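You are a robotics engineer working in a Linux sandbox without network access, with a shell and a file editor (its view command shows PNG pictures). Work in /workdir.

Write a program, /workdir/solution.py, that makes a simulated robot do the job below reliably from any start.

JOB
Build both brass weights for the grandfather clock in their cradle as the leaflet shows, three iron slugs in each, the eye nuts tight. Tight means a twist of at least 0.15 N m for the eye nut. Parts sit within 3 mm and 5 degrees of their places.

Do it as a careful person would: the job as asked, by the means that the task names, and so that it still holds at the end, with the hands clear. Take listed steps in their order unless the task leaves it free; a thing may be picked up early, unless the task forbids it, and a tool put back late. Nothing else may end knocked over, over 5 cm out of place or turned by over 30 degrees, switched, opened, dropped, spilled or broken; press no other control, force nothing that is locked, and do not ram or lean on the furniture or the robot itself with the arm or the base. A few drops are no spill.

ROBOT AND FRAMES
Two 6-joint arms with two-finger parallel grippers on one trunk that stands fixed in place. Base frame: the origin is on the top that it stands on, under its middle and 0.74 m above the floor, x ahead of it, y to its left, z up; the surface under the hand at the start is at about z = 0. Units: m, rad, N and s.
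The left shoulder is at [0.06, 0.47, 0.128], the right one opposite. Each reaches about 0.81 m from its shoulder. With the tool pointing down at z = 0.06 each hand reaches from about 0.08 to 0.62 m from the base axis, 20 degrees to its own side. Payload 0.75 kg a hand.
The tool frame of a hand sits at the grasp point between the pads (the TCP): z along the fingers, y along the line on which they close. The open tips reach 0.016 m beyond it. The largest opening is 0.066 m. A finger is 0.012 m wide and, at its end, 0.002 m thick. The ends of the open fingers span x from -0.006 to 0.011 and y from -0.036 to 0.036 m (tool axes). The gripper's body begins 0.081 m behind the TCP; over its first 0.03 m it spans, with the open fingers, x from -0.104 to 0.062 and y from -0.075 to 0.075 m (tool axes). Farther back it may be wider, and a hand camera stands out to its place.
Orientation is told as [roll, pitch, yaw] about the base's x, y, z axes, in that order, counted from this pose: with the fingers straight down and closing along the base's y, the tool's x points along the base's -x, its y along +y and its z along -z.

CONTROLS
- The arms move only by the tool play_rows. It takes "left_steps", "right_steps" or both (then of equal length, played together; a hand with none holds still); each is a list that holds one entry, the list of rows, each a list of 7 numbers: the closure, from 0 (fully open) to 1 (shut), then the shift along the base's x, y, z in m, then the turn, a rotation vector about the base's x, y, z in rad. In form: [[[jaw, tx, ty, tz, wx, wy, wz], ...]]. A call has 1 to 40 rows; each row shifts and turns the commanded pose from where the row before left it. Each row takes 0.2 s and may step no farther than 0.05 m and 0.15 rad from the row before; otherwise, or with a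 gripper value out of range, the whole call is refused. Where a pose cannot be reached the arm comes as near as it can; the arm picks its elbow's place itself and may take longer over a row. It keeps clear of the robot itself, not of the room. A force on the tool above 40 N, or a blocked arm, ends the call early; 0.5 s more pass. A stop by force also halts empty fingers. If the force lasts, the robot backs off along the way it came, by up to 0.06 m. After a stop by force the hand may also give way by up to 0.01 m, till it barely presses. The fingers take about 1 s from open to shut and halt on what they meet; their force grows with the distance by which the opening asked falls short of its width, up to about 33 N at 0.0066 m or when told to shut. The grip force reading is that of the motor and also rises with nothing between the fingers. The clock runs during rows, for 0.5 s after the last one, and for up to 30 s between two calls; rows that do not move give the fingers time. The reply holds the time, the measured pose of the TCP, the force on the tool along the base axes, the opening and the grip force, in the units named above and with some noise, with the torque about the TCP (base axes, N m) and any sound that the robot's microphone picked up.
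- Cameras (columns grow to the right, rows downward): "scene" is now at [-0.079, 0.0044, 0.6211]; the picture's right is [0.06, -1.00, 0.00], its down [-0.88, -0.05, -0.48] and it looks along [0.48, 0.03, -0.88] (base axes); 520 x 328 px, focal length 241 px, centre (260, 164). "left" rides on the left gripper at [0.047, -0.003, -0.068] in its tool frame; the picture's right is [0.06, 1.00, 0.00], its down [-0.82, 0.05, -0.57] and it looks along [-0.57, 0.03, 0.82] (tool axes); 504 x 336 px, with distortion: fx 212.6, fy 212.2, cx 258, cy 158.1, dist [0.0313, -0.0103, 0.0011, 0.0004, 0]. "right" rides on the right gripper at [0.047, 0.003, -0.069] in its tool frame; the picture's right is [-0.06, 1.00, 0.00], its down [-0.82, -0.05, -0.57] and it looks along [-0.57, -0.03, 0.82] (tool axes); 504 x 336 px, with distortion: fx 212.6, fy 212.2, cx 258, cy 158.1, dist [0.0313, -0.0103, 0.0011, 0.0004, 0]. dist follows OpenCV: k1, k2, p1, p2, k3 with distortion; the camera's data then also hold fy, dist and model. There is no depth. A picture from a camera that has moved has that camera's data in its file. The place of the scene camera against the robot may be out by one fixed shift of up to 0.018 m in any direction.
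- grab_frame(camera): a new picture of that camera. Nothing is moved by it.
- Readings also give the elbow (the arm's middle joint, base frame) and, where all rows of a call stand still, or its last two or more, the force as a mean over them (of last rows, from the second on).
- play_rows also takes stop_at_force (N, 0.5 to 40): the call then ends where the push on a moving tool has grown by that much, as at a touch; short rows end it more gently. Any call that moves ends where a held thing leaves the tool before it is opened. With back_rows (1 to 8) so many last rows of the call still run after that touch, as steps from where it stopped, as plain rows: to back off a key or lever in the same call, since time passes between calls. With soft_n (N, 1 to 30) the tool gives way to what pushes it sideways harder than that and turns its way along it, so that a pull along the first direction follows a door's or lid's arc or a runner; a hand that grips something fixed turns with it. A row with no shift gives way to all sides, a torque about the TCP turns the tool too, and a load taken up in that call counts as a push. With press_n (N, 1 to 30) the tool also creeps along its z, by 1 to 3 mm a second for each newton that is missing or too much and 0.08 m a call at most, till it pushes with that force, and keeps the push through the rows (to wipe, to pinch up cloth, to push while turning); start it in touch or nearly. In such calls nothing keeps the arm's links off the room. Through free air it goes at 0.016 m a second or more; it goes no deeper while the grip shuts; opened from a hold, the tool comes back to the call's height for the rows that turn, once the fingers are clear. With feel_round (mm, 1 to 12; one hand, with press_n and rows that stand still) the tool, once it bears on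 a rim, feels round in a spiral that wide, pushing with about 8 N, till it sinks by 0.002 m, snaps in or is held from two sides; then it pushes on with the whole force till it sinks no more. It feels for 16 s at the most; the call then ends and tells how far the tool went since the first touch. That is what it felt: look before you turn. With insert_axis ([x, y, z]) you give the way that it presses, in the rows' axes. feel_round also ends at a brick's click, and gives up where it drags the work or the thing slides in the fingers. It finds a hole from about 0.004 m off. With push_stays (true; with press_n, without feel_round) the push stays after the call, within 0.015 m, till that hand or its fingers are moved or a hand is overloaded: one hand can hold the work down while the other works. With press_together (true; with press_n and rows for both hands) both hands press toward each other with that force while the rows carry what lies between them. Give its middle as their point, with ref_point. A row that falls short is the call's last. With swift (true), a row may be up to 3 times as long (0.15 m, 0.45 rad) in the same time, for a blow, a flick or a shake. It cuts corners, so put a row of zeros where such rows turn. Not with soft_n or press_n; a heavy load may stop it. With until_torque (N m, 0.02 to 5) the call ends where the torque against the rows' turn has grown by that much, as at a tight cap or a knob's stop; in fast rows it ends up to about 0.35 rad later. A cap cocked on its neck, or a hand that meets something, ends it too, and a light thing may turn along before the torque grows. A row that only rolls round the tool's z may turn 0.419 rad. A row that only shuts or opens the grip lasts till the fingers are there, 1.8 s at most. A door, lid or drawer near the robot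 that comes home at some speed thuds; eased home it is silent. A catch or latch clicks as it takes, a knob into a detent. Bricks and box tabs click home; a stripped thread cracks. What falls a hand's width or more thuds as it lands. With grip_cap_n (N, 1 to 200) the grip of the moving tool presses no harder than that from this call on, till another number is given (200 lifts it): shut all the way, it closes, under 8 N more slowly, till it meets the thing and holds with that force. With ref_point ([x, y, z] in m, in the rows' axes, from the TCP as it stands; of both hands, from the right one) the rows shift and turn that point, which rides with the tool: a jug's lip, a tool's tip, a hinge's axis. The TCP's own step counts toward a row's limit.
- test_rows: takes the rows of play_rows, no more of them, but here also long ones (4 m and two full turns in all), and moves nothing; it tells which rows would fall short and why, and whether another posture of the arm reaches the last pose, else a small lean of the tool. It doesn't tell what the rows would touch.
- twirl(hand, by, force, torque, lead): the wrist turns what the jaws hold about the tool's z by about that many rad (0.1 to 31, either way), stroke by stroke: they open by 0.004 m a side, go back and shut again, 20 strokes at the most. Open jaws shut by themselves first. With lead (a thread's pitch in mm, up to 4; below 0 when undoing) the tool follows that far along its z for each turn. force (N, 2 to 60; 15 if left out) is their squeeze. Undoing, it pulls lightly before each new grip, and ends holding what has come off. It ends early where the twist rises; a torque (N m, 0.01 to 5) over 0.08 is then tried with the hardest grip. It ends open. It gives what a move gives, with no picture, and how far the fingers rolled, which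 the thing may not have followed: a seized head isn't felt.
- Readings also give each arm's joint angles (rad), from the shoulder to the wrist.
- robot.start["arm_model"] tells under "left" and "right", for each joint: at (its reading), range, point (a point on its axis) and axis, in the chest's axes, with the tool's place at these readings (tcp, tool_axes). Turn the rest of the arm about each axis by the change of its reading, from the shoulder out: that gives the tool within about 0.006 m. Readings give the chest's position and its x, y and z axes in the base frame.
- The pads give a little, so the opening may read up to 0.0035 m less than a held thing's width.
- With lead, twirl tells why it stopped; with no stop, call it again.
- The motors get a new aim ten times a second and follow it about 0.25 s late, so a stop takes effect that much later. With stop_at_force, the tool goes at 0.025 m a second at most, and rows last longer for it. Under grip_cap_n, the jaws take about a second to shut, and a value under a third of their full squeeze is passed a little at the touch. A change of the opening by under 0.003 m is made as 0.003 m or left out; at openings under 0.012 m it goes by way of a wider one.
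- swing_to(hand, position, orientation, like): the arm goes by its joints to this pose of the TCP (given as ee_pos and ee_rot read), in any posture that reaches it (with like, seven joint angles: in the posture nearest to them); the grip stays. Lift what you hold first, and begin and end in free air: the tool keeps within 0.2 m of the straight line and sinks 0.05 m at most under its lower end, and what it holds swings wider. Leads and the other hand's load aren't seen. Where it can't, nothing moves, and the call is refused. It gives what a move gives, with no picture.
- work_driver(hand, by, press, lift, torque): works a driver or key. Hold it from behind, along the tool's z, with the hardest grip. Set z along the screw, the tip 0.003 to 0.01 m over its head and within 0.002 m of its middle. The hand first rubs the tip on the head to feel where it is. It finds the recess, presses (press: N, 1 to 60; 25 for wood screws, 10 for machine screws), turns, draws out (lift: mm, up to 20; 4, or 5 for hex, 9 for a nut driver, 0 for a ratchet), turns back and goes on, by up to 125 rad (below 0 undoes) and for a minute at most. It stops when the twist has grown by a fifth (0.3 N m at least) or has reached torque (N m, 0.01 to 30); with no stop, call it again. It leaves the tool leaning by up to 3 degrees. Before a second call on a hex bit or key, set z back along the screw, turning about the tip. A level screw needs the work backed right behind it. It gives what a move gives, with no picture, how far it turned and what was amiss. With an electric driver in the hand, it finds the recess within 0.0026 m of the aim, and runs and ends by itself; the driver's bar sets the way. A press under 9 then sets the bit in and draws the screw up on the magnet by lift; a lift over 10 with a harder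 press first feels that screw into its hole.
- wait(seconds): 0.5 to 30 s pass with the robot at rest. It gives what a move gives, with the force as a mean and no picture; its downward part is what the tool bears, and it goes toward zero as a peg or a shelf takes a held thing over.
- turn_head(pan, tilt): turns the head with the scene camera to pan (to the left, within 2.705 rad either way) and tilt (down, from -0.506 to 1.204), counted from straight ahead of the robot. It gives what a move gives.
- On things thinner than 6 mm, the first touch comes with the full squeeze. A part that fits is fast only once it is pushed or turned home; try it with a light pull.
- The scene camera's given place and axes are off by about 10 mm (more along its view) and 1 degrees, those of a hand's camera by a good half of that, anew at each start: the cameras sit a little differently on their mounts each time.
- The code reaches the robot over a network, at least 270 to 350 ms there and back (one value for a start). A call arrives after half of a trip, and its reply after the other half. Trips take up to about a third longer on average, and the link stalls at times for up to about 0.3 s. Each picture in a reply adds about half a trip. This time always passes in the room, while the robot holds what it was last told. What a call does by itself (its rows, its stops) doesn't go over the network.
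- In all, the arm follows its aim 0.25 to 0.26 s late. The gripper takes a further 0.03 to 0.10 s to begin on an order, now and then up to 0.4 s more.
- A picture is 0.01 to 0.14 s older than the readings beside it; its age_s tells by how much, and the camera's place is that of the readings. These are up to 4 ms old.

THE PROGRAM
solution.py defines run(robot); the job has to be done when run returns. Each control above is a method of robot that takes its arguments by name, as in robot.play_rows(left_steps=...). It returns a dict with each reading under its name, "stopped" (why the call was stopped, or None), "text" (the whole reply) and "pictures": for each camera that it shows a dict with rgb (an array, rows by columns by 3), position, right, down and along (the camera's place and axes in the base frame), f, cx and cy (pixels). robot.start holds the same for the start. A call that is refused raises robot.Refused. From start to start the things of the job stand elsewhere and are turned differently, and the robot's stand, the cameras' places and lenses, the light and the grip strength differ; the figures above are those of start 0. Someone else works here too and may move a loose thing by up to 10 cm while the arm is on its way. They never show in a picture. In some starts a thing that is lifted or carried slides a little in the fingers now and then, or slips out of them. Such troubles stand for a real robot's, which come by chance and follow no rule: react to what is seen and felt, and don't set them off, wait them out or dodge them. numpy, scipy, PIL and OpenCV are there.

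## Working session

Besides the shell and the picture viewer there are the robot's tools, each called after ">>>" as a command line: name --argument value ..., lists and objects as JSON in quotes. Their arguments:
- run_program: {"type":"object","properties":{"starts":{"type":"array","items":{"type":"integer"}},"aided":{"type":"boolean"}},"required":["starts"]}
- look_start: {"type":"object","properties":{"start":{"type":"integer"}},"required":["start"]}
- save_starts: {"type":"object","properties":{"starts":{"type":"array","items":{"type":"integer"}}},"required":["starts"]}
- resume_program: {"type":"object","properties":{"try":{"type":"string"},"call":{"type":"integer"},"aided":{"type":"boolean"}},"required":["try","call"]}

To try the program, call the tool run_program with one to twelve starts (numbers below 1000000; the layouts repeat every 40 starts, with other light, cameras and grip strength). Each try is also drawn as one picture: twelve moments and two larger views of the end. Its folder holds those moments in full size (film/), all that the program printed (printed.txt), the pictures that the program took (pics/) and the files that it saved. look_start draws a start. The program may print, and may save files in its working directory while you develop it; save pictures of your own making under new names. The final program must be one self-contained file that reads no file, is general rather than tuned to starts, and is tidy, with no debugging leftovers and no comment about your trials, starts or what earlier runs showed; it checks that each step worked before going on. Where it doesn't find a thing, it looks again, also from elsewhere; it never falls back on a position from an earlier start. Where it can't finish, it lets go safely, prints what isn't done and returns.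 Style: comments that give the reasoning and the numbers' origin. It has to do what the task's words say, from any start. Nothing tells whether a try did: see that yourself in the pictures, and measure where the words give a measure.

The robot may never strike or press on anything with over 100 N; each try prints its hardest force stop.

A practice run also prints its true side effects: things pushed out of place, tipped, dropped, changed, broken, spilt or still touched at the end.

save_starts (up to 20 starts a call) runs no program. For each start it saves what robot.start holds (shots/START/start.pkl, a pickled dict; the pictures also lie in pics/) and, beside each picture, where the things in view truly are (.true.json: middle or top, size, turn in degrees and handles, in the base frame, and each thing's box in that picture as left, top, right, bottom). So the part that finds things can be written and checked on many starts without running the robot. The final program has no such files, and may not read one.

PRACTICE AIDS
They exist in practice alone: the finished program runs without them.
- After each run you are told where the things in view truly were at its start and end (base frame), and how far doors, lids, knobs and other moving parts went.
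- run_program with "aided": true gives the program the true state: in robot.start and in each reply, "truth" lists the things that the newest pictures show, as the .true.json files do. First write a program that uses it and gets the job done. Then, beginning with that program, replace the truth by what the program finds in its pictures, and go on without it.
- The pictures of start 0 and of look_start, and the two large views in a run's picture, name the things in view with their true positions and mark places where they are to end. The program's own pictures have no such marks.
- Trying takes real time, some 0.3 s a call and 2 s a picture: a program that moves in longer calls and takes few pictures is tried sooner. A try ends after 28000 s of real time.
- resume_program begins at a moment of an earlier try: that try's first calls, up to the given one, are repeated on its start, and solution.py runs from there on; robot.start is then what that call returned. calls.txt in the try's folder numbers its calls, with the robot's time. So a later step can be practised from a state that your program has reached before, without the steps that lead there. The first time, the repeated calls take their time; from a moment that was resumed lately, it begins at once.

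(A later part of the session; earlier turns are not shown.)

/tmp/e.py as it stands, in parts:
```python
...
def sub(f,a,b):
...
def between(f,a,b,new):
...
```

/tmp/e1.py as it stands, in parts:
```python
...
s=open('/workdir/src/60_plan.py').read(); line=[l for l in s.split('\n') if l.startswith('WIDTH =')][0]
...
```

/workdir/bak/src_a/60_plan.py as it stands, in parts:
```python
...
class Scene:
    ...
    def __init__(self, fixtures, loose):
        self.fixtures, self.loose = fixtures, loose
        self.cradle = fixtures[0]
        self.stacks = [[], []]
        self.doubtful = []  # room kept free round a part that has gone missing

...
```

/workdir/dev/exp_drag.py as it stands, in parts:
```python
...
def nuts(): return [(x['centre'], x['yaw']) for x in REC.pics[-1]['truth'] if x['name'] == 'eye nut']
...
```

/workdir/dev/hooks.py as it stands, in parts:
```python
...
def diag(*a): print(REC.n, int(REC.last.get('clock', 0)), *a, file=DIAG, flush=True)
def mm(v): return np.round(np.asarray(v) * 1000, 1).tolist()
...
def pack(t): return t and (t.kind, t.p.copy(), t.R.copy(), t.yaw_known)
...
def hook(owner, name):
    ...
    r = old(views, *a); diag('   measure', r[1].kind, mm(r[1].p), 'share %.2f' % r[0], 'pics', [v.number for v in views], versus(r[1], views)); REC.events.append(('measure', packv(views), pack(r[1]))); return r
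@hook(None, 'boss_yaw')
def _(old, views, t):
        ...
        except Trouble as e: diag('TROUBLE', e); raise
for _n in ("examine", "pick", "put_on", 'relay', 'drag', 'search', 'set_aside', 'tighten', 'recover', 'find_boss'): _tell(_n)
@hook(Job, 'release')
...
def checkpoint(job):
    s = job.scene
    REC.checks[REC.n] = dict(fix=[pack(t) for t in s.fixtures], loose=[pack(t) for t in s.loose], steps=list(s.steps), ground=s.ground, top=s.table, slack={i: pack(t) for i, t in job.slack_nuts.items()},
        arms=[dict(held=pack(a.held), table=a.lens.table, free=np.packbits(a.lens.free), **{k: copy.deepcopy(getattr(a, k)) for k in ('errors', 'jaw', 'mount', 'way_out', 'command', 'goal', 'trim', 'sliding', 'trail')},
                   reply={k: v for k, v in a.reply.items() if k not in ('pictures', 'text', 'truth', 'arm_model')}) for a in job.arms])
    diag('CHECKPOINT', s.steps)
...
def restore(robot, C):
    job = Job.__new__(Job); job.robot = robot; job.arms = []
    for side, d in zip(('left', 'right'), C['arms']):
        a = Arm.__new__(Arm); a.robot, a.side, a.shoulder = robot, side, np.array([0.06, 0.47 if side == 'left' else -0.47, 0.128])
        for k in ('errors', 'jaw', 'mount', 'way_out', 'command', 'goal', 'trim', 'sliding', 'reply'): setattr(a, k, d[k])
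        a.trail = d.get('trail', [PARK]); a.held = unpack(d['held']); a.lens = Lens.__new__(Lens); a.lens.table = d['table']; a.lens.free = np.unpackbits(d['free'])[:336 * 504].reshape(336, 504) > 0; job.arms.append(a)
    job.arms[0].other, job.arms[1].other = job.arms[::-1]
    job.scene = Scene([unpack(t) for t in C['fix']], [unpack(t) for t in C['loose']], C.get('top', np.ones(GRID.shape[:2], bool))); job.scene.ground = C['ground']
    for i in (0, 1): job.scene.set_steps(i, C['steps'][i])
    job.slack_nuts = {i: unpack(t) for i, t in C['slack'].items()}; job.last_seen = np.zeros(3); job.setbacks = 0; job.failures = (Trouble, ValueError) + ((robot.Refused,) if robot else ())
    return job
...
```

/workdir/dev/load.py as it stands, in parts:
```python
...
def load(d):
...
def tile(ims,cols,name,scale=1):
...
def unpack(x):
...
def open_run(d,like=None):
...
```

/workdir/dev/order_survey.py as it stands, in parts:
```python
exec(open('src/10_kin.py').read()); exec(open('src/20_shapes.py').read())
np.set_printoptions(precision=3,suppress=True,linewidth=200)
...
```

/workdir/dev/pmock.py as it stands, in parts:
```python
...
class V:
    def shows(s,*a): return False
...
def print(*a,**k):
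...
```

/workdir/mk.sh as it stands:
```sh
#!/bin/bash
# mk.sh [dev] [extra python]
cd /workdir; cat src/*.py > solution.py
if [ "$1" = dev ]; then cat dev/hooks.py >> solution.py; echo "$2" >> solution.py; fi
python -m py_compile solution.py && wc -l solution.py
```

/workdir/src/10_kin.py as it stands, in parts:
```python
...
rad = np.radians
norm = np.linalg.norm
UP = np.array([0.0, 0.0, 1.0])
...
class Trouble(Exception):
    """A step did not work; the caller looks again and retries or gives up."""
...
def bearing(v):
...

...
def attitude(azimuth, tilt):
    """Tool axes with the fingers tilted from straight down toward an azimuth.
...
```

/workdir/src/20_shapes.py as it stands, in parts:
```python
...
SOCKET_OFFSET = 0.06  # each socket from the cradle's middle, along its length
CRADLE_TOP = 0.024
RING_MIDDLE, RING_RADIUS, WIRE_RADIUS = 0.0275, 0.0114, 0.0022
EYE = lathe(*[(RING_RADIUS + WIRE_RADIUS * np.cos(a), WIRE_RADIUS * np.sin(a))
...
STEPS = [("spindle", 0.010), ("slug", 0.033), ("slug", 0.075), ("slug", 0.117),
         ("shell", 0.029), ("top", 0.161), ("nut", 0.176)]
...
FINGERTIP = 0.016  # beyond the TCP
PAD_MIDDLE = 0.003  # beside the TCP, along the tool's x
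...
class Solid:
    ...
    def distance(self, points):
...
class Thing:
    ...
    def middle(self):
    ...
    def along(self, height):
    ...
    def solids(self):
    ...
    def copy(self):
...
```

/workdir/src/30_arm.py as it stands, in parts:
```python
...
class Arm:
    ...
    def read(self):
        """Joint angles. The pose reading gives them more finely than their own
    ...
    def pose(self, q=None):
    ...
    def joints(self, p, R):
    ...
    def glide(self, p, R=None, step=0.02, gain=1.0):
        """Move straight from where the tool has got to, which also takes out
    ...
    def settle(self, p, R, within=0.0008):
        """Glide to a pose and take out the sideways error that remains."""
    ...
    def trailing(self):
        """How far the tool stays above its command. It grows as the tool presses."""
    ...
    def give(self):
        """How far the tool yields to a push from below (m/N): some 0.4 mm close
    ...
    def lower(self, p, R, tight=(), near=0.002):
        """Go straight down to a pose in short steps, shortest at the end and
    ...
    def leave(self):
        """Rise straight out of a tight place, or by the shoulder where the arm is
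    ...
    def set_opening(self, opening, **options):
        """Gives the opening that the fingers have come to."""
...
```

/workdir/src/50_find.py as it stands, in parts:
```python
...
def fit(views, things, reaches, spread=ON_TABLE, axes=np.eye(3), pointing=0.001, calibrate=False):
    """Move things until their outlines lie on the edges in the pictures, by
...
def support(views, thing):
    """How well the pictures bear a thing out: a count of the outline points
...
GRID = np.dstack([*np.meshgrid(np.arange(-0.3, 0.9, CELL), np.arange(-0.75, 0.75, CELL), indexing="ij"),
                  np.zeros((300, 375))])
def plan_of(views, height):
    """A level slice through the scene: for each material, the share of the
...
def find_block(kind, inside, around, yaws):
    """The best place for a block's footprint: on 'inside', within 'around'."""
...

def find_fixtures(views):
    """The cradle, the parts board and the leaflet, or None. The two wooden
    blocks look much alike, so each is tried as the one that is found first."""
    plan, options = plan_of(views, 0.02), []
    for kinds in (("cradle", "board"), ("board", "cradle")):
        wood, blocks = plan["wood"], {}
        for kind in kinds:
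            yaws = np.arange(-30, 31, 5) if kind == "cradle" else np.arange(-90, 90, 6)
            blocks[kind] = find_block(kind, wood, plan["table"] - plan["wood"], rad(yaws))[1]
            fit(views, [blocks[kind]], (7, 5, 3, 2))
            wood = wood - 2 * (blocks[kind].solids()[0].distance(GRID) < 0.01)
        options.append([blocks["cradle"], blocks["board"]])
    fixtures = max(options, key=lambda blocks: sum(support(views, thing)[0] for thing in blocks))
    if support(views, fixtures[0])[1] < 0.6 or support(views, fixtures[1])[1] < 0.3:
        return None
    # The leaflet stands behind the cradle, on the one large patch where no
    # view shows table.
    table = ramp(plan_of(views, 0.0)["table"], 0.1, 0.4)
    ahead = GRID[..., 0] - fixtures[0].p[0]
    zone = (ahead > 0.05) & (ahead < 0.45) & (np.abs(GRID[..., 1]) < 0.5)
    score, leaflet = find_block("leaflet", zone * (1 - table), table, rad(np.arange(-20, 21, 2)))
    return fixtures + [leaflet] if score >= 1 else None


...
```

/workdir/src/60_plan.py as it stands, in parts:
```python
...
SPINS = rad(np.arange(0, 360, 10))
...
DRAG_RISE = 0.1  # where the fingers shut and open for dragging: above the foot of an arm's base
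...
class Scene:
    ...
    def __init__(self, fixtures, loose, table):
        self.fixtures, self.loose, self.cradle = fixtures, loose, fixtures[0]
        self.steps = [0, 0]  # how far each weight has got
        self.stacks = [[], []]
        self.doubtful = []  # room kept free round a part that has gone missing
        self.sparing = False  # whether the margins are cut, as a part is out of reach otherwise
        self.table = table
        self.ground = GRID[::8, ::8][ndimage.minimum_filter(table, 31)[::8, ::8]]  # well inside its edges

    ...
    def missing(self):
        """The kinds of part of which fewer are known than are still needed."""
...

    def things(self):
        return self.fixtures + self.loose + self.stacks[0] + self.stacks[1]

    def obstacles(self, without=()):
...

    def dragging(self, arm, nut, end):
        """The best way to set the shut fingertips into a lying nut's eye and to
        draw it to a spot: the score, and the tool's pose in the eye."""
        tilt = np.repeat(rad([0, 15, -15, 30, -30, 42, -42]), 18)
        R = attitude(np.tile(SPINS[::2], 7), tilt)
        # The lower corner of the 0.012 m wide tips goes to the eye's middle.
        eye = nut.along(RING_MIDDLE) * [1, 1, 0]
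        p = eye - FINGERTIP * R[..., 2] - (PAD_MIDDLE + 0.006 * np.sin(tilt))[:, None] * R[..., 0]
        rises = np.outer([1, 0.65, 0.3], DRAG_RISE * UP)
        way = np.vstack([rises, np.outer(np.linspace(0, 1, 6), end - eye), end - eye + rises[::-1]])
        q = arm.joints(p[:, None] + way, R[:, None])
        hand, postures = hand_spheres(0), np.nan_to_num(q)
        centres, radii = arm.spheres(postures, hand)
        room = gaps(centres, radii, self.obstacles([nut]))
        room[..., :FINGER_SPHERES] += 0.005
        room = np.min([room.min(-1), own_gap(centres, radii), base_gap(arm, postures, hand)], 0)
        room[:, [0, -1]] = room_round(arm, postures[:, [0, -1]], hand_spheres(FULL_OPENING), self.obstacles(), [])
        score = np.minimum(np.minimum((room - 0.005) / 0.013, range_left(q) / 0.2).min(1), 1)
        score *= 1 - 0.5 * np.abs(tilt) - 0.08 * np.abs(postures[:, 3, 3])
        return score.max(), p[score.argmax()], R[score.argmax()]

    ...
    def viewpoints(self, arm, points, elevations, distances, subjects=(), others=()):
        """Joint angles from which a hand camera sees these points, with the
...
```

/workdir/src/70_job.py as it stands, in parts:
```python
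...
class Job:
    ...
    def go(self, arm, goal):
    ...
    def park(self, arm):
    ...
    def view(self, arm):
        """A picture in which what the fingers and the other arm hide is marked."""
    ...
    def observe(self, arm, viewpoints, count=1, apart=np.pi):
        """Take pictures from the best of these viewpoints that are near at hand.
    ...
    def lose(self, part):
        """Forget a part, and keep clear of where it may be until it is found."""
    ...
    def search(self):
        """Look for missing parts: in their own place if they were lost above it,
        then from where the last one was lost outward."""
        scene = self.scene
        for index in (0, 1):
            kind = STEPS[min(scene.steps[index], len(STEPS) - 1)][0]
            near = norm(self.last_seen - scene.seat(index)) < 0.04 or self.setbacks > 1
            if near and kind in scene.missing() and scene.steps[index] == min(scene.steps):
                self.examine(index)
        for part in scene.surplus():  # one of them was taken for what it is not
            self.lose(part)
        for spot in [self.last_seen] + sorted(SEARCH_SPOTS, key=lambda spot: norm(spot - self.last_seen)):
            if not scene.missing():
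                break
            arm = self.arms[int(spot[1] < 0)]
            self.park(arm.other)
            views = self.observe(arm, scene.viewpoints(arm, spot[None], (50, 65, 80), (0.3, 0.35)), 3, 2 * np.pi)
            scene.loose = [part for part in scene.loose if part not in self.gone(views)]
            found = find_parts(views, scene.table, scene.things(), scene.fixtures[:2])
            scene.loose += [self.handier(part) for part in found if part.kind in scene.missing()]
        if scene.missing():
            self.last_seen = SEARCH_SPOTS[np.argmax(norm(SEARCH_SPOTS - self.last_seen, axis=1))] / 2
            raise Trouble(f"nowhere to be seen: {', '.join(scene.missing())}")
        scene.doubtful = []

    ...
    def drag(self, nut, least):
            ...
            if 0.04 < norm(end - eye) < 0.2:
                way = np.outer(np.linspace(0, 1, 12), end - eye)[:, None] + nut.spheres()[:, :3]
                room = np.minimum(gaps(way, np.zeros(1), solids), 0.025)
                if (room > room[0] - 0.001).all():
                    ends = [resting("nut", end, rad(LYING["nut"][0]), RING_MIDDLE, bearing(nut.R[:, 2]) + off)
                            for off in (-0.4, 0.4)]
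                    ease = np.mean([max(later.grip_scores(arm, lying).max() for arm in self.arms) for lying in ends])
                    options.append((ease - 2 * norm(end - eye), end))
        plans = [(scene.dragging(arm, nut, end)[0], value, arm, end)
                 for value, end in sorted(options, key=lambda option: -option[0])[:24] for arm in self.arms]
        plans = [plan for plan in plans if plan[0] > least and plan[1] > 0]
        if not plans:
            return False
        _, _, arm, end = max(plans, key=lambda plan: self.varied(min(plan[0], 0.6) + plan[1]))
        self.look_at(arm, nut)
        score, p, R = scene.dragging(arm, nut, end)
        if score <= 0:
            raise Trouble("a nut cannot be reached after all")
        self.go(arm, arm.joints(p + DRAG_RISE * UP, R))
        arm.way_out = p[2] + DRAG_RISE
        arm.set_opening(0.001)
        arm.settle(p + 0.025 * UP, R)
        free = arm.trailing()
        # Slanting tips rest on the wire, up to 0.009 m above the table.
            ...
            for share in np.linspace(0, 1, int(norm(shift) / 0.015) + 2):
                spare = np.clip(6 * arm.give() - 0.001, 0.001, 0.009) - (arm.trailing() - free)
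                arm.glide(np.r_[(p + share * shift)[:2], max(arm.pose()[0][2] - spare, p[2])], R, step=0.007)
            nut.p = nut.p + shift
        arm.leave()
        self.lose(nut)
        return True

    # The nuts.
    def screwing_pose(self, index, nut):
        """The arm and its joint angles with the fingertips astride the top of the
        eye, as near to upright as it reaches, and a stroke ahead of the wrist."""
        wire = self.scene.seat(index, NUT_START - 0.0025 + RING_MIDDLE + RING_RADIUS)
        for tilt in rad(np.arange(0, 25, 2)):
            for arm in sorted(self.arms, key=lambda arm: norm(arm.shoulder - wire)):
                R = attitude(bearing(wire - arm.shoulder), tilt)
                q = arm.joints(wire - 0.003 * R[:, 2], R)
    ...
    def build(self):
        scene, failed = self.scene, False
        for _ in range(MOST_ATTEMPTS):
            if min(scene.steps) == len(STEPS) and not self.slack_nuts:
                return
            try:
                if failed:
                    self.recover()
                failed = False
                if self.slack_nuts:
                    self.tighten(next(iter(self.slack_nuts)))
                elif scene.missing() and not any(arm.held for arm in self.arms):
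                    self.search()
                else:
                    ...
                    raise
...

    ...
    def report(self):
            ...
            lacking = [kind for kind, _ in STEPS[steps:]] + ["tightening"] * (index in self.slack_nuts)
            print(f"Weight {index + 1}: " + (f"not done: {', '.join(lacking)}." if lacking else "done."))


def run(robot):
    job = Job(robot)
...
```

View /workdir/pics/dbg.png

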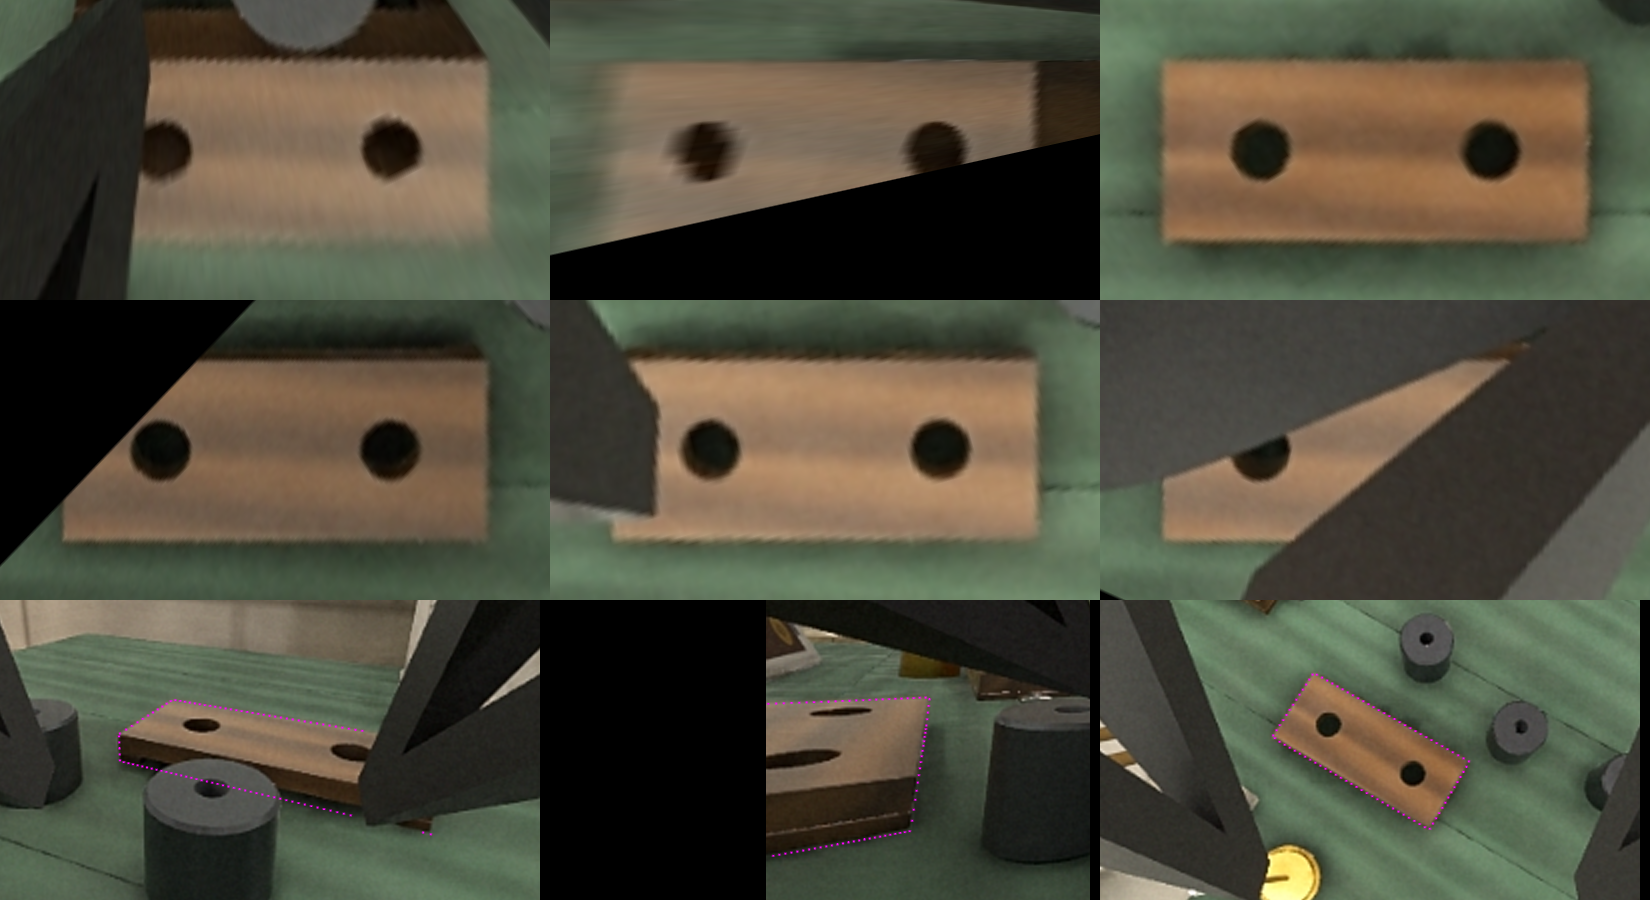

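```bash
cd /workdir; cat > /tmp/p.py <<'EOF'
exec(open('/tmp/e.py').read())
sub('20_shapes.py','''CRADLE_TOP = 0.024
''','''BOARD_HOLES = np.array([(0, y, 0.008) for y in (-0.046, 0.046)])  # 0.023 m wide; halfway down them
CRADLE_TOP = 0.024
''')
sub('50_find.py','''def find_fixtures(views):''','''def follow_board(views, board, cradle):
    """Bring the place of the parts board up to date, if the views show it."""
    if sum(view.shows(board.middle, 0.5) for view in views) > 1 and support(views, board)[1] < 0.7:
        plan = plan_of(views, 0.02)
        wood = plan["wood"] - 2 * ((cradle.solids()[0].distance(GRID) < 0.01) | (norm(GRID - board.p, axis=-1) > 0.25))
        seen = find_block("board", wood, plan["table"] - plan["wood"], rad(np.arange(-90, 90, 6)))[1]
        fit(views, [seen], (7, 5, 3, 2))
        count, share = support(views, seen)
        if share > 0.6 and count > support(views, board)[0]:
            board.p, board.R = seen.p, seen.R


def find_fixtures(views):''')
sub('60_plan.py','''        self.fixtures, self.loose, self.cradle = fixtures, loose, fixtures[0]
''','''        self.fixtures, self.loose = fixtures, loose
        self.cradle, self.board, self.board_home = *fixtures[:2], fixtures[1].copy()
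''')
sub('60_plan.py','''    def things(self):''','''    def stray_hole(self):
        """If the board has been knocked aside: where the hole in it that has gone
        farthest is, and where it was. With both within 0.017 m the board is turned
        by 22 degrees at most."""
        now, then = (board.p + BOARD_HOLES @ board.R.T for board in (self.board, self.board_home))
        if self.board.R[:, 1] @ self.board_home.R[:, 1] < 0:
            then = then[::-1]
        gone = norm(now - then, axis=1)
        return (now[gone.argmax()], then[gone.argmax()]) if gone.max() > 0.017 else None

    def things(self):''')
between('60_plan.py','    def dragging(self','        q = arm.joints(p[:, None] + way','''    def dragging(self, arm, thing, hole, end):
        """The best way to set the shut fingertips into a hole of a thing and to
        draw it to a spot: the score, and the tool's pose in the hole."""
        tilt = np.repeat(rad([0, 15, -15, 30, -30, 42, -42]), 18)
        R = attitude(np.tile(SPINS[::2], 7), tilt)
        # The lower corner of the 0.012 m wide tips goes to the hole's middle.
        p = hole - FINGERTIP * R[..., 2] - (PAD_MIDDLE + 0.006 * np.sin(tilt))[:, None] * R[..., 0]
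        rises = np.outer([1, 0.65, 0.3], DRAG_RISE * UP)
        way = np.vstack([rises, np.outer(np.linspace(0, 1, 6), end - hole), end - hole + rises[::-1]])
''')
sub('60_plan.py','self.obstacles([nut]))','self.obstacles([thing]))')
sub('70_job.py','''            scene.loose = [part for part in scene.loose if part not in self.gone(views)]
''','''            follow_board(views, scene.board, scene.cradle)  # a falling part may have struck it
            scene.loose = [part for part in scene.loose if part not in self.gone(views)]
''')
sub('70_job.py','scene.dragging(arm, nut, end)[0], value','scene.dragging(arm, nut, eye, end)[0], value')
between('70_job.py','''        score, p, R = scene.dragging(arm, nut, end)''','    # The nuts.','''        self.draw(arm, nut, nut.along(RING_MIDDLE) * [1, 1, 0], end)
        self.lose(nut)
        return True

    def draw(self, arm, thing, hole, end):
        """Set the shut fingertips into a hole of a thing, and draw it to a spot."""
        score, p, R = self.scene.dragging(arm, thing, hole, end)
        if score <= 0:
            raise Trouble(f"the {thing.kind} cannot be drawn along")
        self.go(arm, arm.joints(p + DRAG_RISE * UP, R))
        arm.way_out = p[2] + DRAG_RISE
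        arm.set_opening(0.001)
        arm.settle(p + 0.025 * UP, R)
        free, shift = arm.trailing(), end - hole
        # Slanting tips rest on the hole's rim, up to 0.009 m higher.
        if arm.lower(p, R, [0.009], near=0.009) < 0.012:
            for share in np.linspace(0, 1, int(norm(shift) / 0.015) + 2):
                spare = np.clip(6 * arm.give() - 0.001, 0.001, 0.009) - (arm.trailing() - free)
                arm.glide(np.r_[(p + share * shift)[:2], max(arm.pose()[0][2] - spare, p[2])], R, step=0.007)
            thing.p = thing.p + shift
        arm.leave()

    def put_back_board(self):
        """Draw one hole of the board back to where it was, and look at the outcome."""
        scene = self.scene
        arm = max(self.arms, key=lambda arm: scene.dragging(arm, scene.board, *scene.stray_hole())[0])
        self.park(arm.other)
        self.draw(arm, scene.board, *scene.stray_hole())
        views = self.observe(arm, scene.viewpoints(arm, scene.board.p[None], (50, 65, 80), (0.3, 0.35)), 3, 2 * np.pi)
        follow_board(views, scene.board, scene.cradle)

''')
sub('70_job.py','''            if min(scene.steps) == len(STEPS) and not self.slack_nuts:
                return
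''','''            built = min(scene.steps) == len(STEPS)
            if built and not self.slack_nuts and not scene.stray_hole():
                return
''')
sub('70_job.py','''                elif scene.missing() and not any''','''                elif built:
                    self.put_back_board()
                elif scene.missing() and not any''')
sub('70_job.py','''else "done."))
''','''else "done."))
        if self.scene and self.scene.stray_hole():
            print("Not done: the parts board is out of its place.")
''')
sub('../dev/hooks.py','''"examine", "pick",''','''"draw", "examine", "pick",''')
sub('../dev/hooks.py','''ground=s.ground, top''','''home=pack(s.board_home), ground=s.ground, top''')
sub('../dev/hooks.py','''    for i in (0, 1): job.scene.set_steps''','''    if 'home' in C: job.scene.board_home = unpack(C['home'])
    for i in (0, 1): job.scene.set_steps''')
sub('../dev/hooks.py','''@hook(None, 'boss_yaw')''','''@hook(None, 'follow_board')
def _(old, views, b, c):
    p = b.copy(); s = support(views, b); old(views, b, c); diag('   board', [v.number for v in views], 'sup %.0f %.2f' % s, mm(b.p - p.p), '%.0f' % np.degrees(bearing(b.R[:, 0])), 'sup %.0f %.2f' % support(views, b))
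@hook(None, 'boss_yaw')''')
EOF
python /tmp/p.py; tail -25 dev/hooks.py; cat dev/pmock.py; cat > /tmp/t.py <<'EOF'
exec(open('dev/load.py').read())
import re
for d in sorted(glob.glob('runs/03[69]_*')):
    L=open_run(d); C=L['checks'][min(L['checks'])]; cr,b=unpack(C['fix'][0]),unpack(C['fix'][1])
    txt=open(d+'/diag.txt').read().split('\n')
    for l in txt:
        if ' SEARCH' in l:
            n=int(l.split()[0]); I=[i for i,e in enumerate(L['pics']) if e['call']>n][:3]; V=[L['view'](i) for i in I]
            k=sum(v.shows(b.middle,.5) for v in V)
            if k>1:
                o=b.copy(); s=support(V,b); follow_board(V,b,cr); print(d,I,k,np.round(s,2),((b.p-o.p)*1000).round(1),np.degrees(bearing(b.R[:,0])-bearing(o.R[:,0])).round(1),np.round(support(V,b),2))
EOF
OMP_NUM_THREADS=1 python /tmp/t.py
```

```text
        a.trail = d.get('trail', [PARK]); a.held = unpack(d['held']); a.lens = Lens.__new__(Lens); a.lens.table = d['table']; a.lens.free = np.unpackbits(d['free'])[:336 * 504].reshape(336, 504) > 0; job.arms.append(a)
    job.arms[0].other, job.arms[1].other = job.arms[::-1]
    job.scene = Scene([unpack(t) for t in C['fix']], [unpack(t) for t in C['loose']], C.get('top', np.ones(GRID.shape[:2], bool))); job.scene.ground = C['ground']
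    if 'home' in C: job.scene.board_home = unpack(C['home'])
    for i in (0, 1): job.scene.set_steps(i, C['steps'][i])
    job.slack_nuts = {i: unpack(t) for i, t in C['slack'].items()}; job.last_seen = np.zeros(3); job.setbacks = 0; job.failures = (Trouble, ValueError) + ((robot.Refused,) if robot else ())
    return job
@hook(Job, 'survey')
def _(old, job):
    old(job); s = job.scene; T = [x for e in REC.pics for x in e['truth'] or []]
    diag('SURVEY', len(s.loose), 'missing', s.missing(), 'cradle', mm(s.cradle.p), 'cpu %.0f' % time.process_time())
    if T: diag('   errs', [(t.kind, mm(min((t.middle - x['centre'] for x in T if _KIND.get(x['name']) == t.kind), key=norm, default=0))) for t in s.loose])
RESUME = None
_run = run
def run(robot):
    global REC
    REC = robot = Recorder(robot)
    try:
        if not RESUME: return _run(robot)
        job = restore(robot, pickle.load(open('/workdir/runs/%s/log.pkl' % RESUME[0], 'rb'))['checks'][RESUME[1]])
        try: job.build()
        except Trouble as e: print('Giving up', e)
        job.finish(); job.report()
    except Exception: print(traceback.format_exc()[-1500:])
    finally: robot.save(); print('clock', robot.last.get('clock'), 'calls', robot.n, 'cpu %.0f' % time.process_time())
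# planning-only mock: perfect arms, no pictures
exec(open('dev/load.py').read())
sys.path.insert(0,'.'); from tools_truth import things as tt
import os,traceback
src=open('dev/mock.py').read(); exec(src[src.index('def layout'):src.index("if __name__")])
UNCARRIED=(0,0); FRICTION=FRICTION*0
for k in WEIGHT: WEIGHT[k]=0
def survey(self):
    for a in self.arms: a.swing([PARK])
    c=self.robot.fix[0].p; g=GRID
    self.scene=Scene([t.copy() for t in self.robot.fix],[t.copy() for t in self.robot.parts],(g[...,0]>-.2)&(g[...,0]<c[0]+.45)&(np.abs(g[...,1])<.7))
Job.survey=survey
class V:
    def shows(s,*a): return False
Job.view=lambda j,a:V()
Job.locate=lambda *a,**k:None
Job.measure=lambda j,a,v,r=():r
find_seated=lambda v,k,p:Thing(k,p)
def search(j):
    j.scene.loose=[t.copy() for t in j.robot.parts if gaps(t.middle[None],np.zeros(1),j.scene.cradle.solids()[:1])[0]>0.004 and t.p[2]<0.028]; j.scene.doubtful=[]
Job.search=search
boss_yaw=lambda v,t:RANDOM.uniform(-.78,.78)
Job.tighten_=Job.tighten
def tighten(j,i):
    arm,lo=j.screwing_pose(i,j.slack_nuts[i]); j.park(arm.other); p,R=arm.pose(lo); j.go(arm,lo-0.04/norm((p-arm.shoulder)[:2])*np.eye(6)[1]); _print('tilt %.0f'%np.degrees(np.arccos(-R[2,2])),end=';'); del j.slack_nuts[i]
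Job.tighten=tighten
if hasattr(Job,'inspect'): Job.inspect=lambda j:None
Mock.pic=lambda s,k:(lambda p,R:dict(position=p+R@s.mount[0],**dict(zip(('right','down','along'),(R@s.mount[1]).T))))(*s.pose[k])
NOWAY=[0]
_r=Scene.route
def route(s,a,g):
    w=_r(s,a,g); NOWAY[0]+=w is None; return w
Scene.route=route
MOST_SETBACKS=4
for name in ('relay','drag'):
    def wrapf(f,name=name):
        def g(self,*a):
            r=f(self,*a)
            if r: print('%s %s@%d'%(name[0],a[0].kind[:3],min(self.scene.steps)),end=';')
            return r
        return g
    setattr(Job,name,wrapf(getattr(Job,name)))
Job.report=lambda j:print(' ->',j.scene.steps,end='')
_print=print
def print(*a,**k):
    k.setdefault('end',' | '); _print(*[str(x).replace('Trying again, as ','T:') for x in a],**k)
if __name__=='__main__':
  for n in map(int,sys.argv[1:]):
    if layout(n) is None or len(layout(n)[1])<14: _print(n,'incomplete'); continue
    t0=time.time(); m=Mock(n); print('L',n,end=' '); NOWAY[0]=0
    try: run(m)
    except Exception: _print(traceback.format_exc()[-200:])
    _print('  clock',int(m.clock),'cpu',int(time.time()-t0),'noway',NOWAY[0],'worst',m.worst[0],flush=True)
runs/036_start44 [68, 69, 70] 3 [100.01   0.95] [0. 0. 0.] 0.0 [100.01   0.95]
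runs/039_start44 [76, 77, 78] 3 [231.93   0.98] [0. 0. 0.] 0.0 [231.93   0.98]
runs/039_start44 [87, 88, 89] 2 [54.56  0.81] [0. 0. 0.] 0.0 [54.56  0.81]
runs/039_start65 [82, 83, 84] 3 [-267.59   -0.94] [ 49.8 -12.8   0. ] -26.5 [150.31   0.97]
runs/039_start66 [49, 50, 51] 3 [131.93   0.96] [0. 0. 0.] 0.0 [131.93   0.96]
runs/039_start66 [65, 66, 67] 2 [42.6   0.86] [0. 0. 0.] 0.0 [42.6   0.86]
```

```bash
cd /workdir; ./mk.sh dev "RESUME=('039_start65', 724)
_restore = restore
def restore(robot, C):
    job = _restore(robot, C); b = job.scene.board; b.p = b.p + [0.0498, -0.0128, 0]; b.R = turn(2, rad(-26.5)) @ b.R; return job"; (OMP_NUM_THREADS=1 timeout 900 python dev/pmock.py 4 6 13 25 35 38 > /tmp/pm1.txt 2>&1 &)
```

```text
2293 solution.py
```

>>> resume_program --try "039_start65" --call 724 --aided true

```text
start 65: the program ran to its end; ended at 2070 s after 357 calls; force stops 0; side effects: none; picture: runs/040_start65/film.png
truly, at the start (base frame, m): weight spindle middle [0.21, 0.293, 0.087], turned 169.0 degrees; iron slug middle [0.382, 0.257, 0.021], turned -131.0 degrees; iron slug middle [0.134, 0.21, 0.021], turned 0.0 degrees; iron slug middle [0.291, -0.065, 0.021], turned -150.0 degrees; brass shell middle [0.456, -0.095, 0.069], turned -154.0 degrees; brass top middle [0.639, -0.305, 0.008], turned -49.0 degrees; weight spindle middle [0.629, 0.259, 0.087], turned -105.0 degrees; iron slug middle [0.405, 0.473, 0.021], turned 179.0 degrees; iron slug middle [0.201, 0.132, 0.021], turned 33.0 degrees; iron slug middle [0.411, 0.369, 0.021], turned -83.0 degrees; brass shell middle [0.398, -0.393, 0.069], turned -132.0 degrees; brass top middle [0.461, -0.239, 0.008], turned 58.0 degrees; eye nut middle [0.122, -0.349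, 0.006], turned 72.0 degrees; eye nut middle [0.277, -0.179, 0.006], turned 122.0 degrees; parts board middle [0.49, 0.26, 0.009], turned -90.0 degrees; leaflet middle [0.67, -0.023, 0.133], turned -92.0 degrees
truly, at the end (base frame, m): weight spindle middle [0.38, 0.04, 0.097], turned 177.0 degrees; brass shell middle [0.38, 0.04, 0.098], turned 125.0 degrees; brass top middle [0.38, 0.04, 0.168], turned -52.0 degrees; weight spindle middle [0.38, -0.08, 0.097], turned 86.0 degrees; brass shell middle [0.38, -0.08, 0.098], turned 121.0 degrees; brass top middle [0.38, -0.08, 0.168], turned 73.0 degrees; eye nut middle [0.38, -0.08, 0.197], turned -35.0 degrees; eye nut middle [0.38, 0.04, 0.197], turned 44.0 degrees
Nut 2 took 0.42 N m.
Trying again, as the right arm was stopped: stopped in row 7 (right hand): the held thing left the tool; the commanded pose is now the measured one.
Nut 1 took 0.45 N m.
Weight 1: done.
Weight 2: done.
clock 2069.9 calls 357 cpu 8
```

```bash
cd /workdir; cat /tmp/pm1.txt; grep -v "roll -3" runs/040_start65/diag.txt | cut -c1-230
```

```text
L 4 T:the right arm finds no free way. | T:cannot convert float NaN to integer. | T:cannot convert float NaN to integer. | T:cannot convert float NaN to integer. | T:cannot convert float NaN to integer. | Giving up, as cannot convert float NaN to integer. | The left arm is not clear yet, as cannot convert float NaN to integer. | The left arm is not clear yet, as cannot convert float NaN to integer. | The left arm is not clear yet, as cannot convert float NaN to integer. | The left arm is not clear yet, as cannot convert float NaN to integer. | The right arm is not clear yet, as cannot convert float NaN to integer. | The right arm is not clear yet, as cannot convert float NaN to integer.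 | The right arm is not clear yet, as cannot convert float NaN to integer. | The right arm is not clear yet, as cannot convert float NaN to integer. |  -> [0, 0]  clock 7 cpu 1 noway 1 worst 0.963
L 6 T:the right arm finds no free way. | T:cannot convert float NaN to integer. | T:cannot convert float NaN to integer. | T:cannot convert float NaN to integer. | T:cannot convert float NaN to integer. | Giving up, as cannot convert float NaN to integer. | The left arm is not clear yet, as cannot convert float NaN to integer. | The left arm is not clear yet, as cannot convert float NaN to integer. | The left arm is not clear yet, as cannot convert float NaN to integer. | The left arm is not clear yet, as cannot convert float NaN to integer. | The right arm is not clear yet, as cannot convert float NaN to integer. | The right arm is not clear yet, as cannot convert float NaN to integer. | The right arm is not clear yet, as cannot convert float NaN to integer. | The right arm is not clear yet, as cannot convert float NaN to integer. |  -> [0, 0]  clock 7 cpu 0 noway 1 worst 0.1092
L 13 T:the right arm finds no free way. | T:cannot convert float NaN to integer. | T:cannot convert float NaN to integer. | T:cannot convert float NaN to integer. | T:cannot convert float NaN to integer. | Giving up, as cannot convert float NaN to integer. | The left arm is not clear yet, as cannot convert float NaN to integer. | The left arm is not clear yet, as cannot convert float NaN to integer. | The left arm is not clear yet, as cannot convert float NaN to integer. | The left arm is not clear yet, as cannot convert float NaN to integer. | The right arm is not clear yet, as cannot convert float NaN to integer. | The right arm is not clear yet, as cannot convert float NaN to integer. | The right arm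 is not clear yet, as cannot convert float NaN to integer. | The right arm is not clear yet, as cannot convert float NaN to integer. |  -> [0, 0]  clock 7 cpu 1 noway 1 worst 0.0648
L 25 T:the right arm finds no free way. | T:cannot convert float NaN to integer. | T:cannot convert float NaN to integer. | T:cannot convert float NaN to integer. | T:cannot convert float NaN to integer. | Giving up, as cannot convert float NaN to integer. | The left arm is not clear yet, as cannot convert float NaN to integer. | The left arm is not clear yet, as cannot convert float NaN to integer. | The left arm is not clear yet, as cannot convert float NaN to integer. | The left arm is not clear yet, as cannot convert float NaN to integer. | The right arm is not clear yet, as cannot convert float NaN to integer. | The right arm is not clear yet, as cannot convert float NaN to integer. | The right arm is not clear yet, as cannot convert float NaN to integer. | The right arm is not clear yet, as cannot convert float NaN to integer. |  -> [0, 0]  clock 7 cpu 2 noway 1 worst 0.963
L 35 T:the right arm finds no free way. | T:cannot convert float NaN to integer. | T:cannot convert float NaN to integer. | T:cannot convert float NaN to integer. | T:cannot convert float NaN to integer. | Giving up, as cannot convert float NaN to integer. | The left arm is not clear yet, as cannot convert float NaN to integer. | The left arm is not clear yet, as cannot convert float NaN to integer. | The left arm is not clear yet, as cannot convert float NaN to integer. | The left arm is not clear yet, as cannot convert float NaN to integer. | The right arm is not clear yet, as cannot convert float NaN to integer. | The right arm is not clear yet, as cannot convert float NaN to integer. | The right arm is not clear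 yet, as cannot convert float NaN to integer. | The right arm is not clear yet, as cannot convert float NaN to integer. |  -> [0, 0]  clock 7 cpu 2 noway 1 worst 0.963
L 38 T:the right arm finds no free way. | T:cannot convert float NaN to integer. | T:cannot convert float NaN to integer. | T:cannot convert float NaN to integer. | T:cannot convert float NaN to integer. | Giving up, as cannot convert float NaN to integer. | The left arm is not clear yet, as cannot convert float NaN to integer. | The left arm is not clear yet, as cannot convert float NaN to integer. | The left arm is not clear yet, as cannot convert float NaN to integer. | The left arm is not clear yet, as cannot convert float NaN to integer. | The right arm is not clear yet, as cannot convert float NaN to integer. | The right arm is not clear yet, as cannot convert float NaN to integer. | The right arm is not clear yet, as cannot convert float NaN to integer. | The right arm is not clear yet, as cannot convert float NaN to integer. |  -> [0, 0]  clock 7 cpu 0 noway 1 worst 0.963
0 1433 CHECKPOINT [6, 7]
0 1433 TIGHTEN 1
13 1463    roll 3.14 q6 0.78 twist 0.13 open 0.0036 [1.0, -0.1, 0.5]
22 1478    roll 3.14 q6 0.79 twist 0.05 open 0.0036 [1.1, -0.2, 0.9]
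32 1494    roll 3.14 q6 0.78 twist 0.11 open 0.0040 [-1.3, -0.4, -2.5]
41 1509    roll 3.14 q6 0.77 twist 0.10 open 0.0036 [0.6, -0.3, 0.3]
51 1526    roll 3.14 q6 0.77 twist 0.11 open 0.0040 [-0.2, 0.3, -0.2]
62 1544    roll 3.14 q6 0.78 twist 0.12 open 0.0023 [-0.8, -2.9, -0.3]
70 1558    roll 3.14 q6 0.77 twist 0.09 open 0.0036 [0.1, 0.8, 0.3]
76 1570    roll 3.14 q6 0.76 twist 0.11 open 0.0043 [1.0, -0.7, 1.5]
83 1584    roll 3.14 q6 0.77 twist 0.11 open 0.0020 [-1.0, -3.9, -1.1]
90 1597    roll 3.14 q6 0.76 twist 0.11 open 0.0040 [0.9, 1.2, -0.1]
99 1613    roll 3.14 q6 0.76 twist 0.14 open 0.0036 [-0.3, -0.9, 0.1]
108 1628    roll 3.14 q6 0.75 twist 0.23 open 0.0043 [-0.6, -1.2, 0.3]
119 1644 STOP stopped in row 3 (left hand): the torque grew by the amount asked; the commanded pose is now the measured one
120 1645    roll 3.14 q6 -1.73 twist 0.05 open 0.0036 [0.0, 0.0, 0.0]
121 1646    roll 0.12 q6 -1.62 twist 0.47 open 0.0040 [0.5, -0.2, -0.0]
127 1655    roll 0.12 q6 -1.50 twist 0.48 open 0.0056 [0.2, -0.5, -0.0]
134 1669    find_seated nut [375.5, 40.5, 175.4] sup 33 0.78 pics [0, 1] err [-4.5, 0.5, -1.1] tilt 0.2/0 yaw 134.9/44.0
134 1669 CHECKPOINT [6, 7]
134 1669 PICK right nut[153.2, -293.1, 10.9] 
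137 1680    locate nut [153.1, -291.6, 10.8] sup 36 0.88 pics [2] err [-6.1, 1.7, 0.2] tilt 103.0/103 yaw 160.5/71.0
139 1683    locate nut [153.6, -291.6, 10.7] sup 61 0.92 pics [3] err [-5.7, 1.4, 0.1] tilt 103.0/103 yaw 159.3/71.0
149 1697    lower right give 0.50 left -0.3 err [-0.1, -0.2, -0.3] calls 8 26.3:0.2,0.4/-0 18.1:0.1,0.3/-0 9.3:-0.4,0.2/-1 5.4:-0.4,0.3/-1 3.8:-0.5,0.3/-1 2.2:-0.0,0.3/-1 0.5:0.3,0.4/-1 -0.3:-0.1,-0.2/-0
151 1700 PUT_ON right 0
152 1702 STOP stopped in row 7 (right hand): the held thing left the tool; the commanded pose is now the measured one
153 1703 TROUBLE the right arm was stopped: stopped in row 7 (right hand): the held thing left the tool; the commanded pose is now the measured one
153 1703 RECOVER
155 1707 SEARCH
161 1723    board [4, 5, 6] sup 0 0.00 [0.0, 0.0, 0.0] -27 sup 0 0.00
161 1723 CHECKPOINT [6, 7]
161 1723 PICK right nut[163.2, -308.7, 10.9] 
163 1727    locate nut [163.1, -308.7, 10.9] sup 41 0.89 pics [7] err [-4.4, 0.3, 0.3] tilt 103.0/103 yaw -58.5/34.0
165 1731    locate nut [162.8, -307.8, 10.8] sup 51 0.90 pics [8] err [-5.5, 0.7, 0.2] tilt 103.0/103 yaw -55.6/34.0
175 1745    lower right give 0.49 left -1.1 err [0.1, -0.8, -1.1] calls 8 26.3:-0.0,0.4/-1 18.3:-0.0,0.5/-1 10.1:0.0,-0.6/-1 5.4:-0.3,-0.3/-1 3.2:-0.6,0.0/-2 2.5:-0.4,0.6/-1 0.9:-0.4,0.4/-1 -1.1:0.1,-0.8/-1
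177 1748 PUT_ON right 0
183 1769    measure nut [376.3, -83.0, 235.7] share 0.86 pics [9, 10, 11] err [-4.5, 0.7, 0.2] tilt 2.1/1 yaw 102.3/17.0
183 1769    in hand moved [1.3, 0.5, -1.9] [-2.7  1.7  0.2] refs [[0.0, 0.0, 0.0], [0.6, 0.9, 0.5]]
190 1781    lower right give 2.25 left 0.2 err [-0.4, -0.1, 0.2] calls 5 9.0:0.6,0.8/1 6.2:-0.6,0.0/1 3.8:-0.5,0.1/1 1.2:-0.3,0.3/1 0.2:-0.4,-0.1/1
190 1781    release nut finger tilt 75 open 0.0198 q [ 0.52  0.27  1.85  1.54  1.11 -2.08]
195 1785    find_seated nut [375.4, -80.9, 182.0] sup 79 0.84 pics [12, 13] err [-4.5, -0.8, -0.5] tilt 0.3/0 yaw 103.0/15.0
195 1785 CHECKPOINT [7, 7]
195 1785 TIGHTEN 0
207 1812    roll 3.14 q6 0.66 twist 0.14 open 0.0023 [2.5, -0.1, -0.3]
215 1824    roll 1.22 q6 1.89 twist 0.11 open 0.0036 [-0.8, 0.1, -0.5]
222 1836    roll 3.14 q6 1.88 twist 0.12 open 0.0040 [-0.4, 1.3, -0.6]
229 1849    roll 3.14 q6 1.88 twist 0.14 open 0.0040 [-0.6, 0.8, -0.5]
239 1866    roll 3.14 q6 1.87 twist 0.11 open 0.0036 [0.1, 0.6, -0.7]
247 1880    roll 3.14 q6 1.87 twist 0.12 open 0.0040 [-1.4, 2.0, -0.2]
258 1898    roll 3.14 q6 1.88 twist 0.14 open 0.0040 [-3.4, 2.3, -0.3]
268 1914    roll 3.14 q6 1.88 twist 0.09 open 0.0040 [-2.0, 2.6, -0.6]
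279 1932    roll 3.14 q6 1.88 twist 0.11 open 0.0040 [-2.4, 3.2, -0.4]
287 1945    roll 3.14 q6 1.87 twist 0.15 open 0.0040 [-1.4, 0.5, -0.6]
294 1958    roll 3.14 q6 1.86 twist 0.12 open 0.0040 [-0.8, 0.8, -0.6]
301 1971    roll 3.14 q6 1.86 twist 0.11 open 0.0040 [-1.8, 1.1, -0.6]
311 1987 STOP stopped in row 9 (right hand): the torque grew by the amount asked; the commanded pose is now the measured one
312 1988    roll 3.14 q6 1.49 twist 0.17 open 0.0043 [0.0, 0.0, 0.0]
313 1989    roll 0.12 q6 1.60 twist 0.40 open 0.0050 [-0.1, -0.3, -0.1]
321 2002    roll 0.12 q6 -1.44 twist 0.54 open 0.0059 [-0.0, 0.1, -0.0]
327 2011    find_seated nut [374.8, -79.7, 176.0] sup 37 0.80 pics [14, 15] err [-5.2, 0.3, -0.5] tilt 0.1/0 yaw 52.5/-35.0
328 2016 DRAW left board[535.0, 247.3, 0.0]  
343 2038    lower left give 2.03 left -0.2 err [-0.2, 0.1, -0.2] calls 8 17.6:0.4,1.3/4 13.7:-0.2,1.0/3 11.7:0.3,0.9/4 8.9:0.4,0.7/3 6.4:0.6,0.6/3 3.6:-0.3,0.2/3 1.1:-0.3,0.3/3 -0.2:-0.2,0.1/3
356 2063    board [16, 17, 18] sup -188 -0.71 [18.5, -5.9, -0.0] -6 sup 386 0.99
356 2063 RECOVER
357 2069 RECOVER
```

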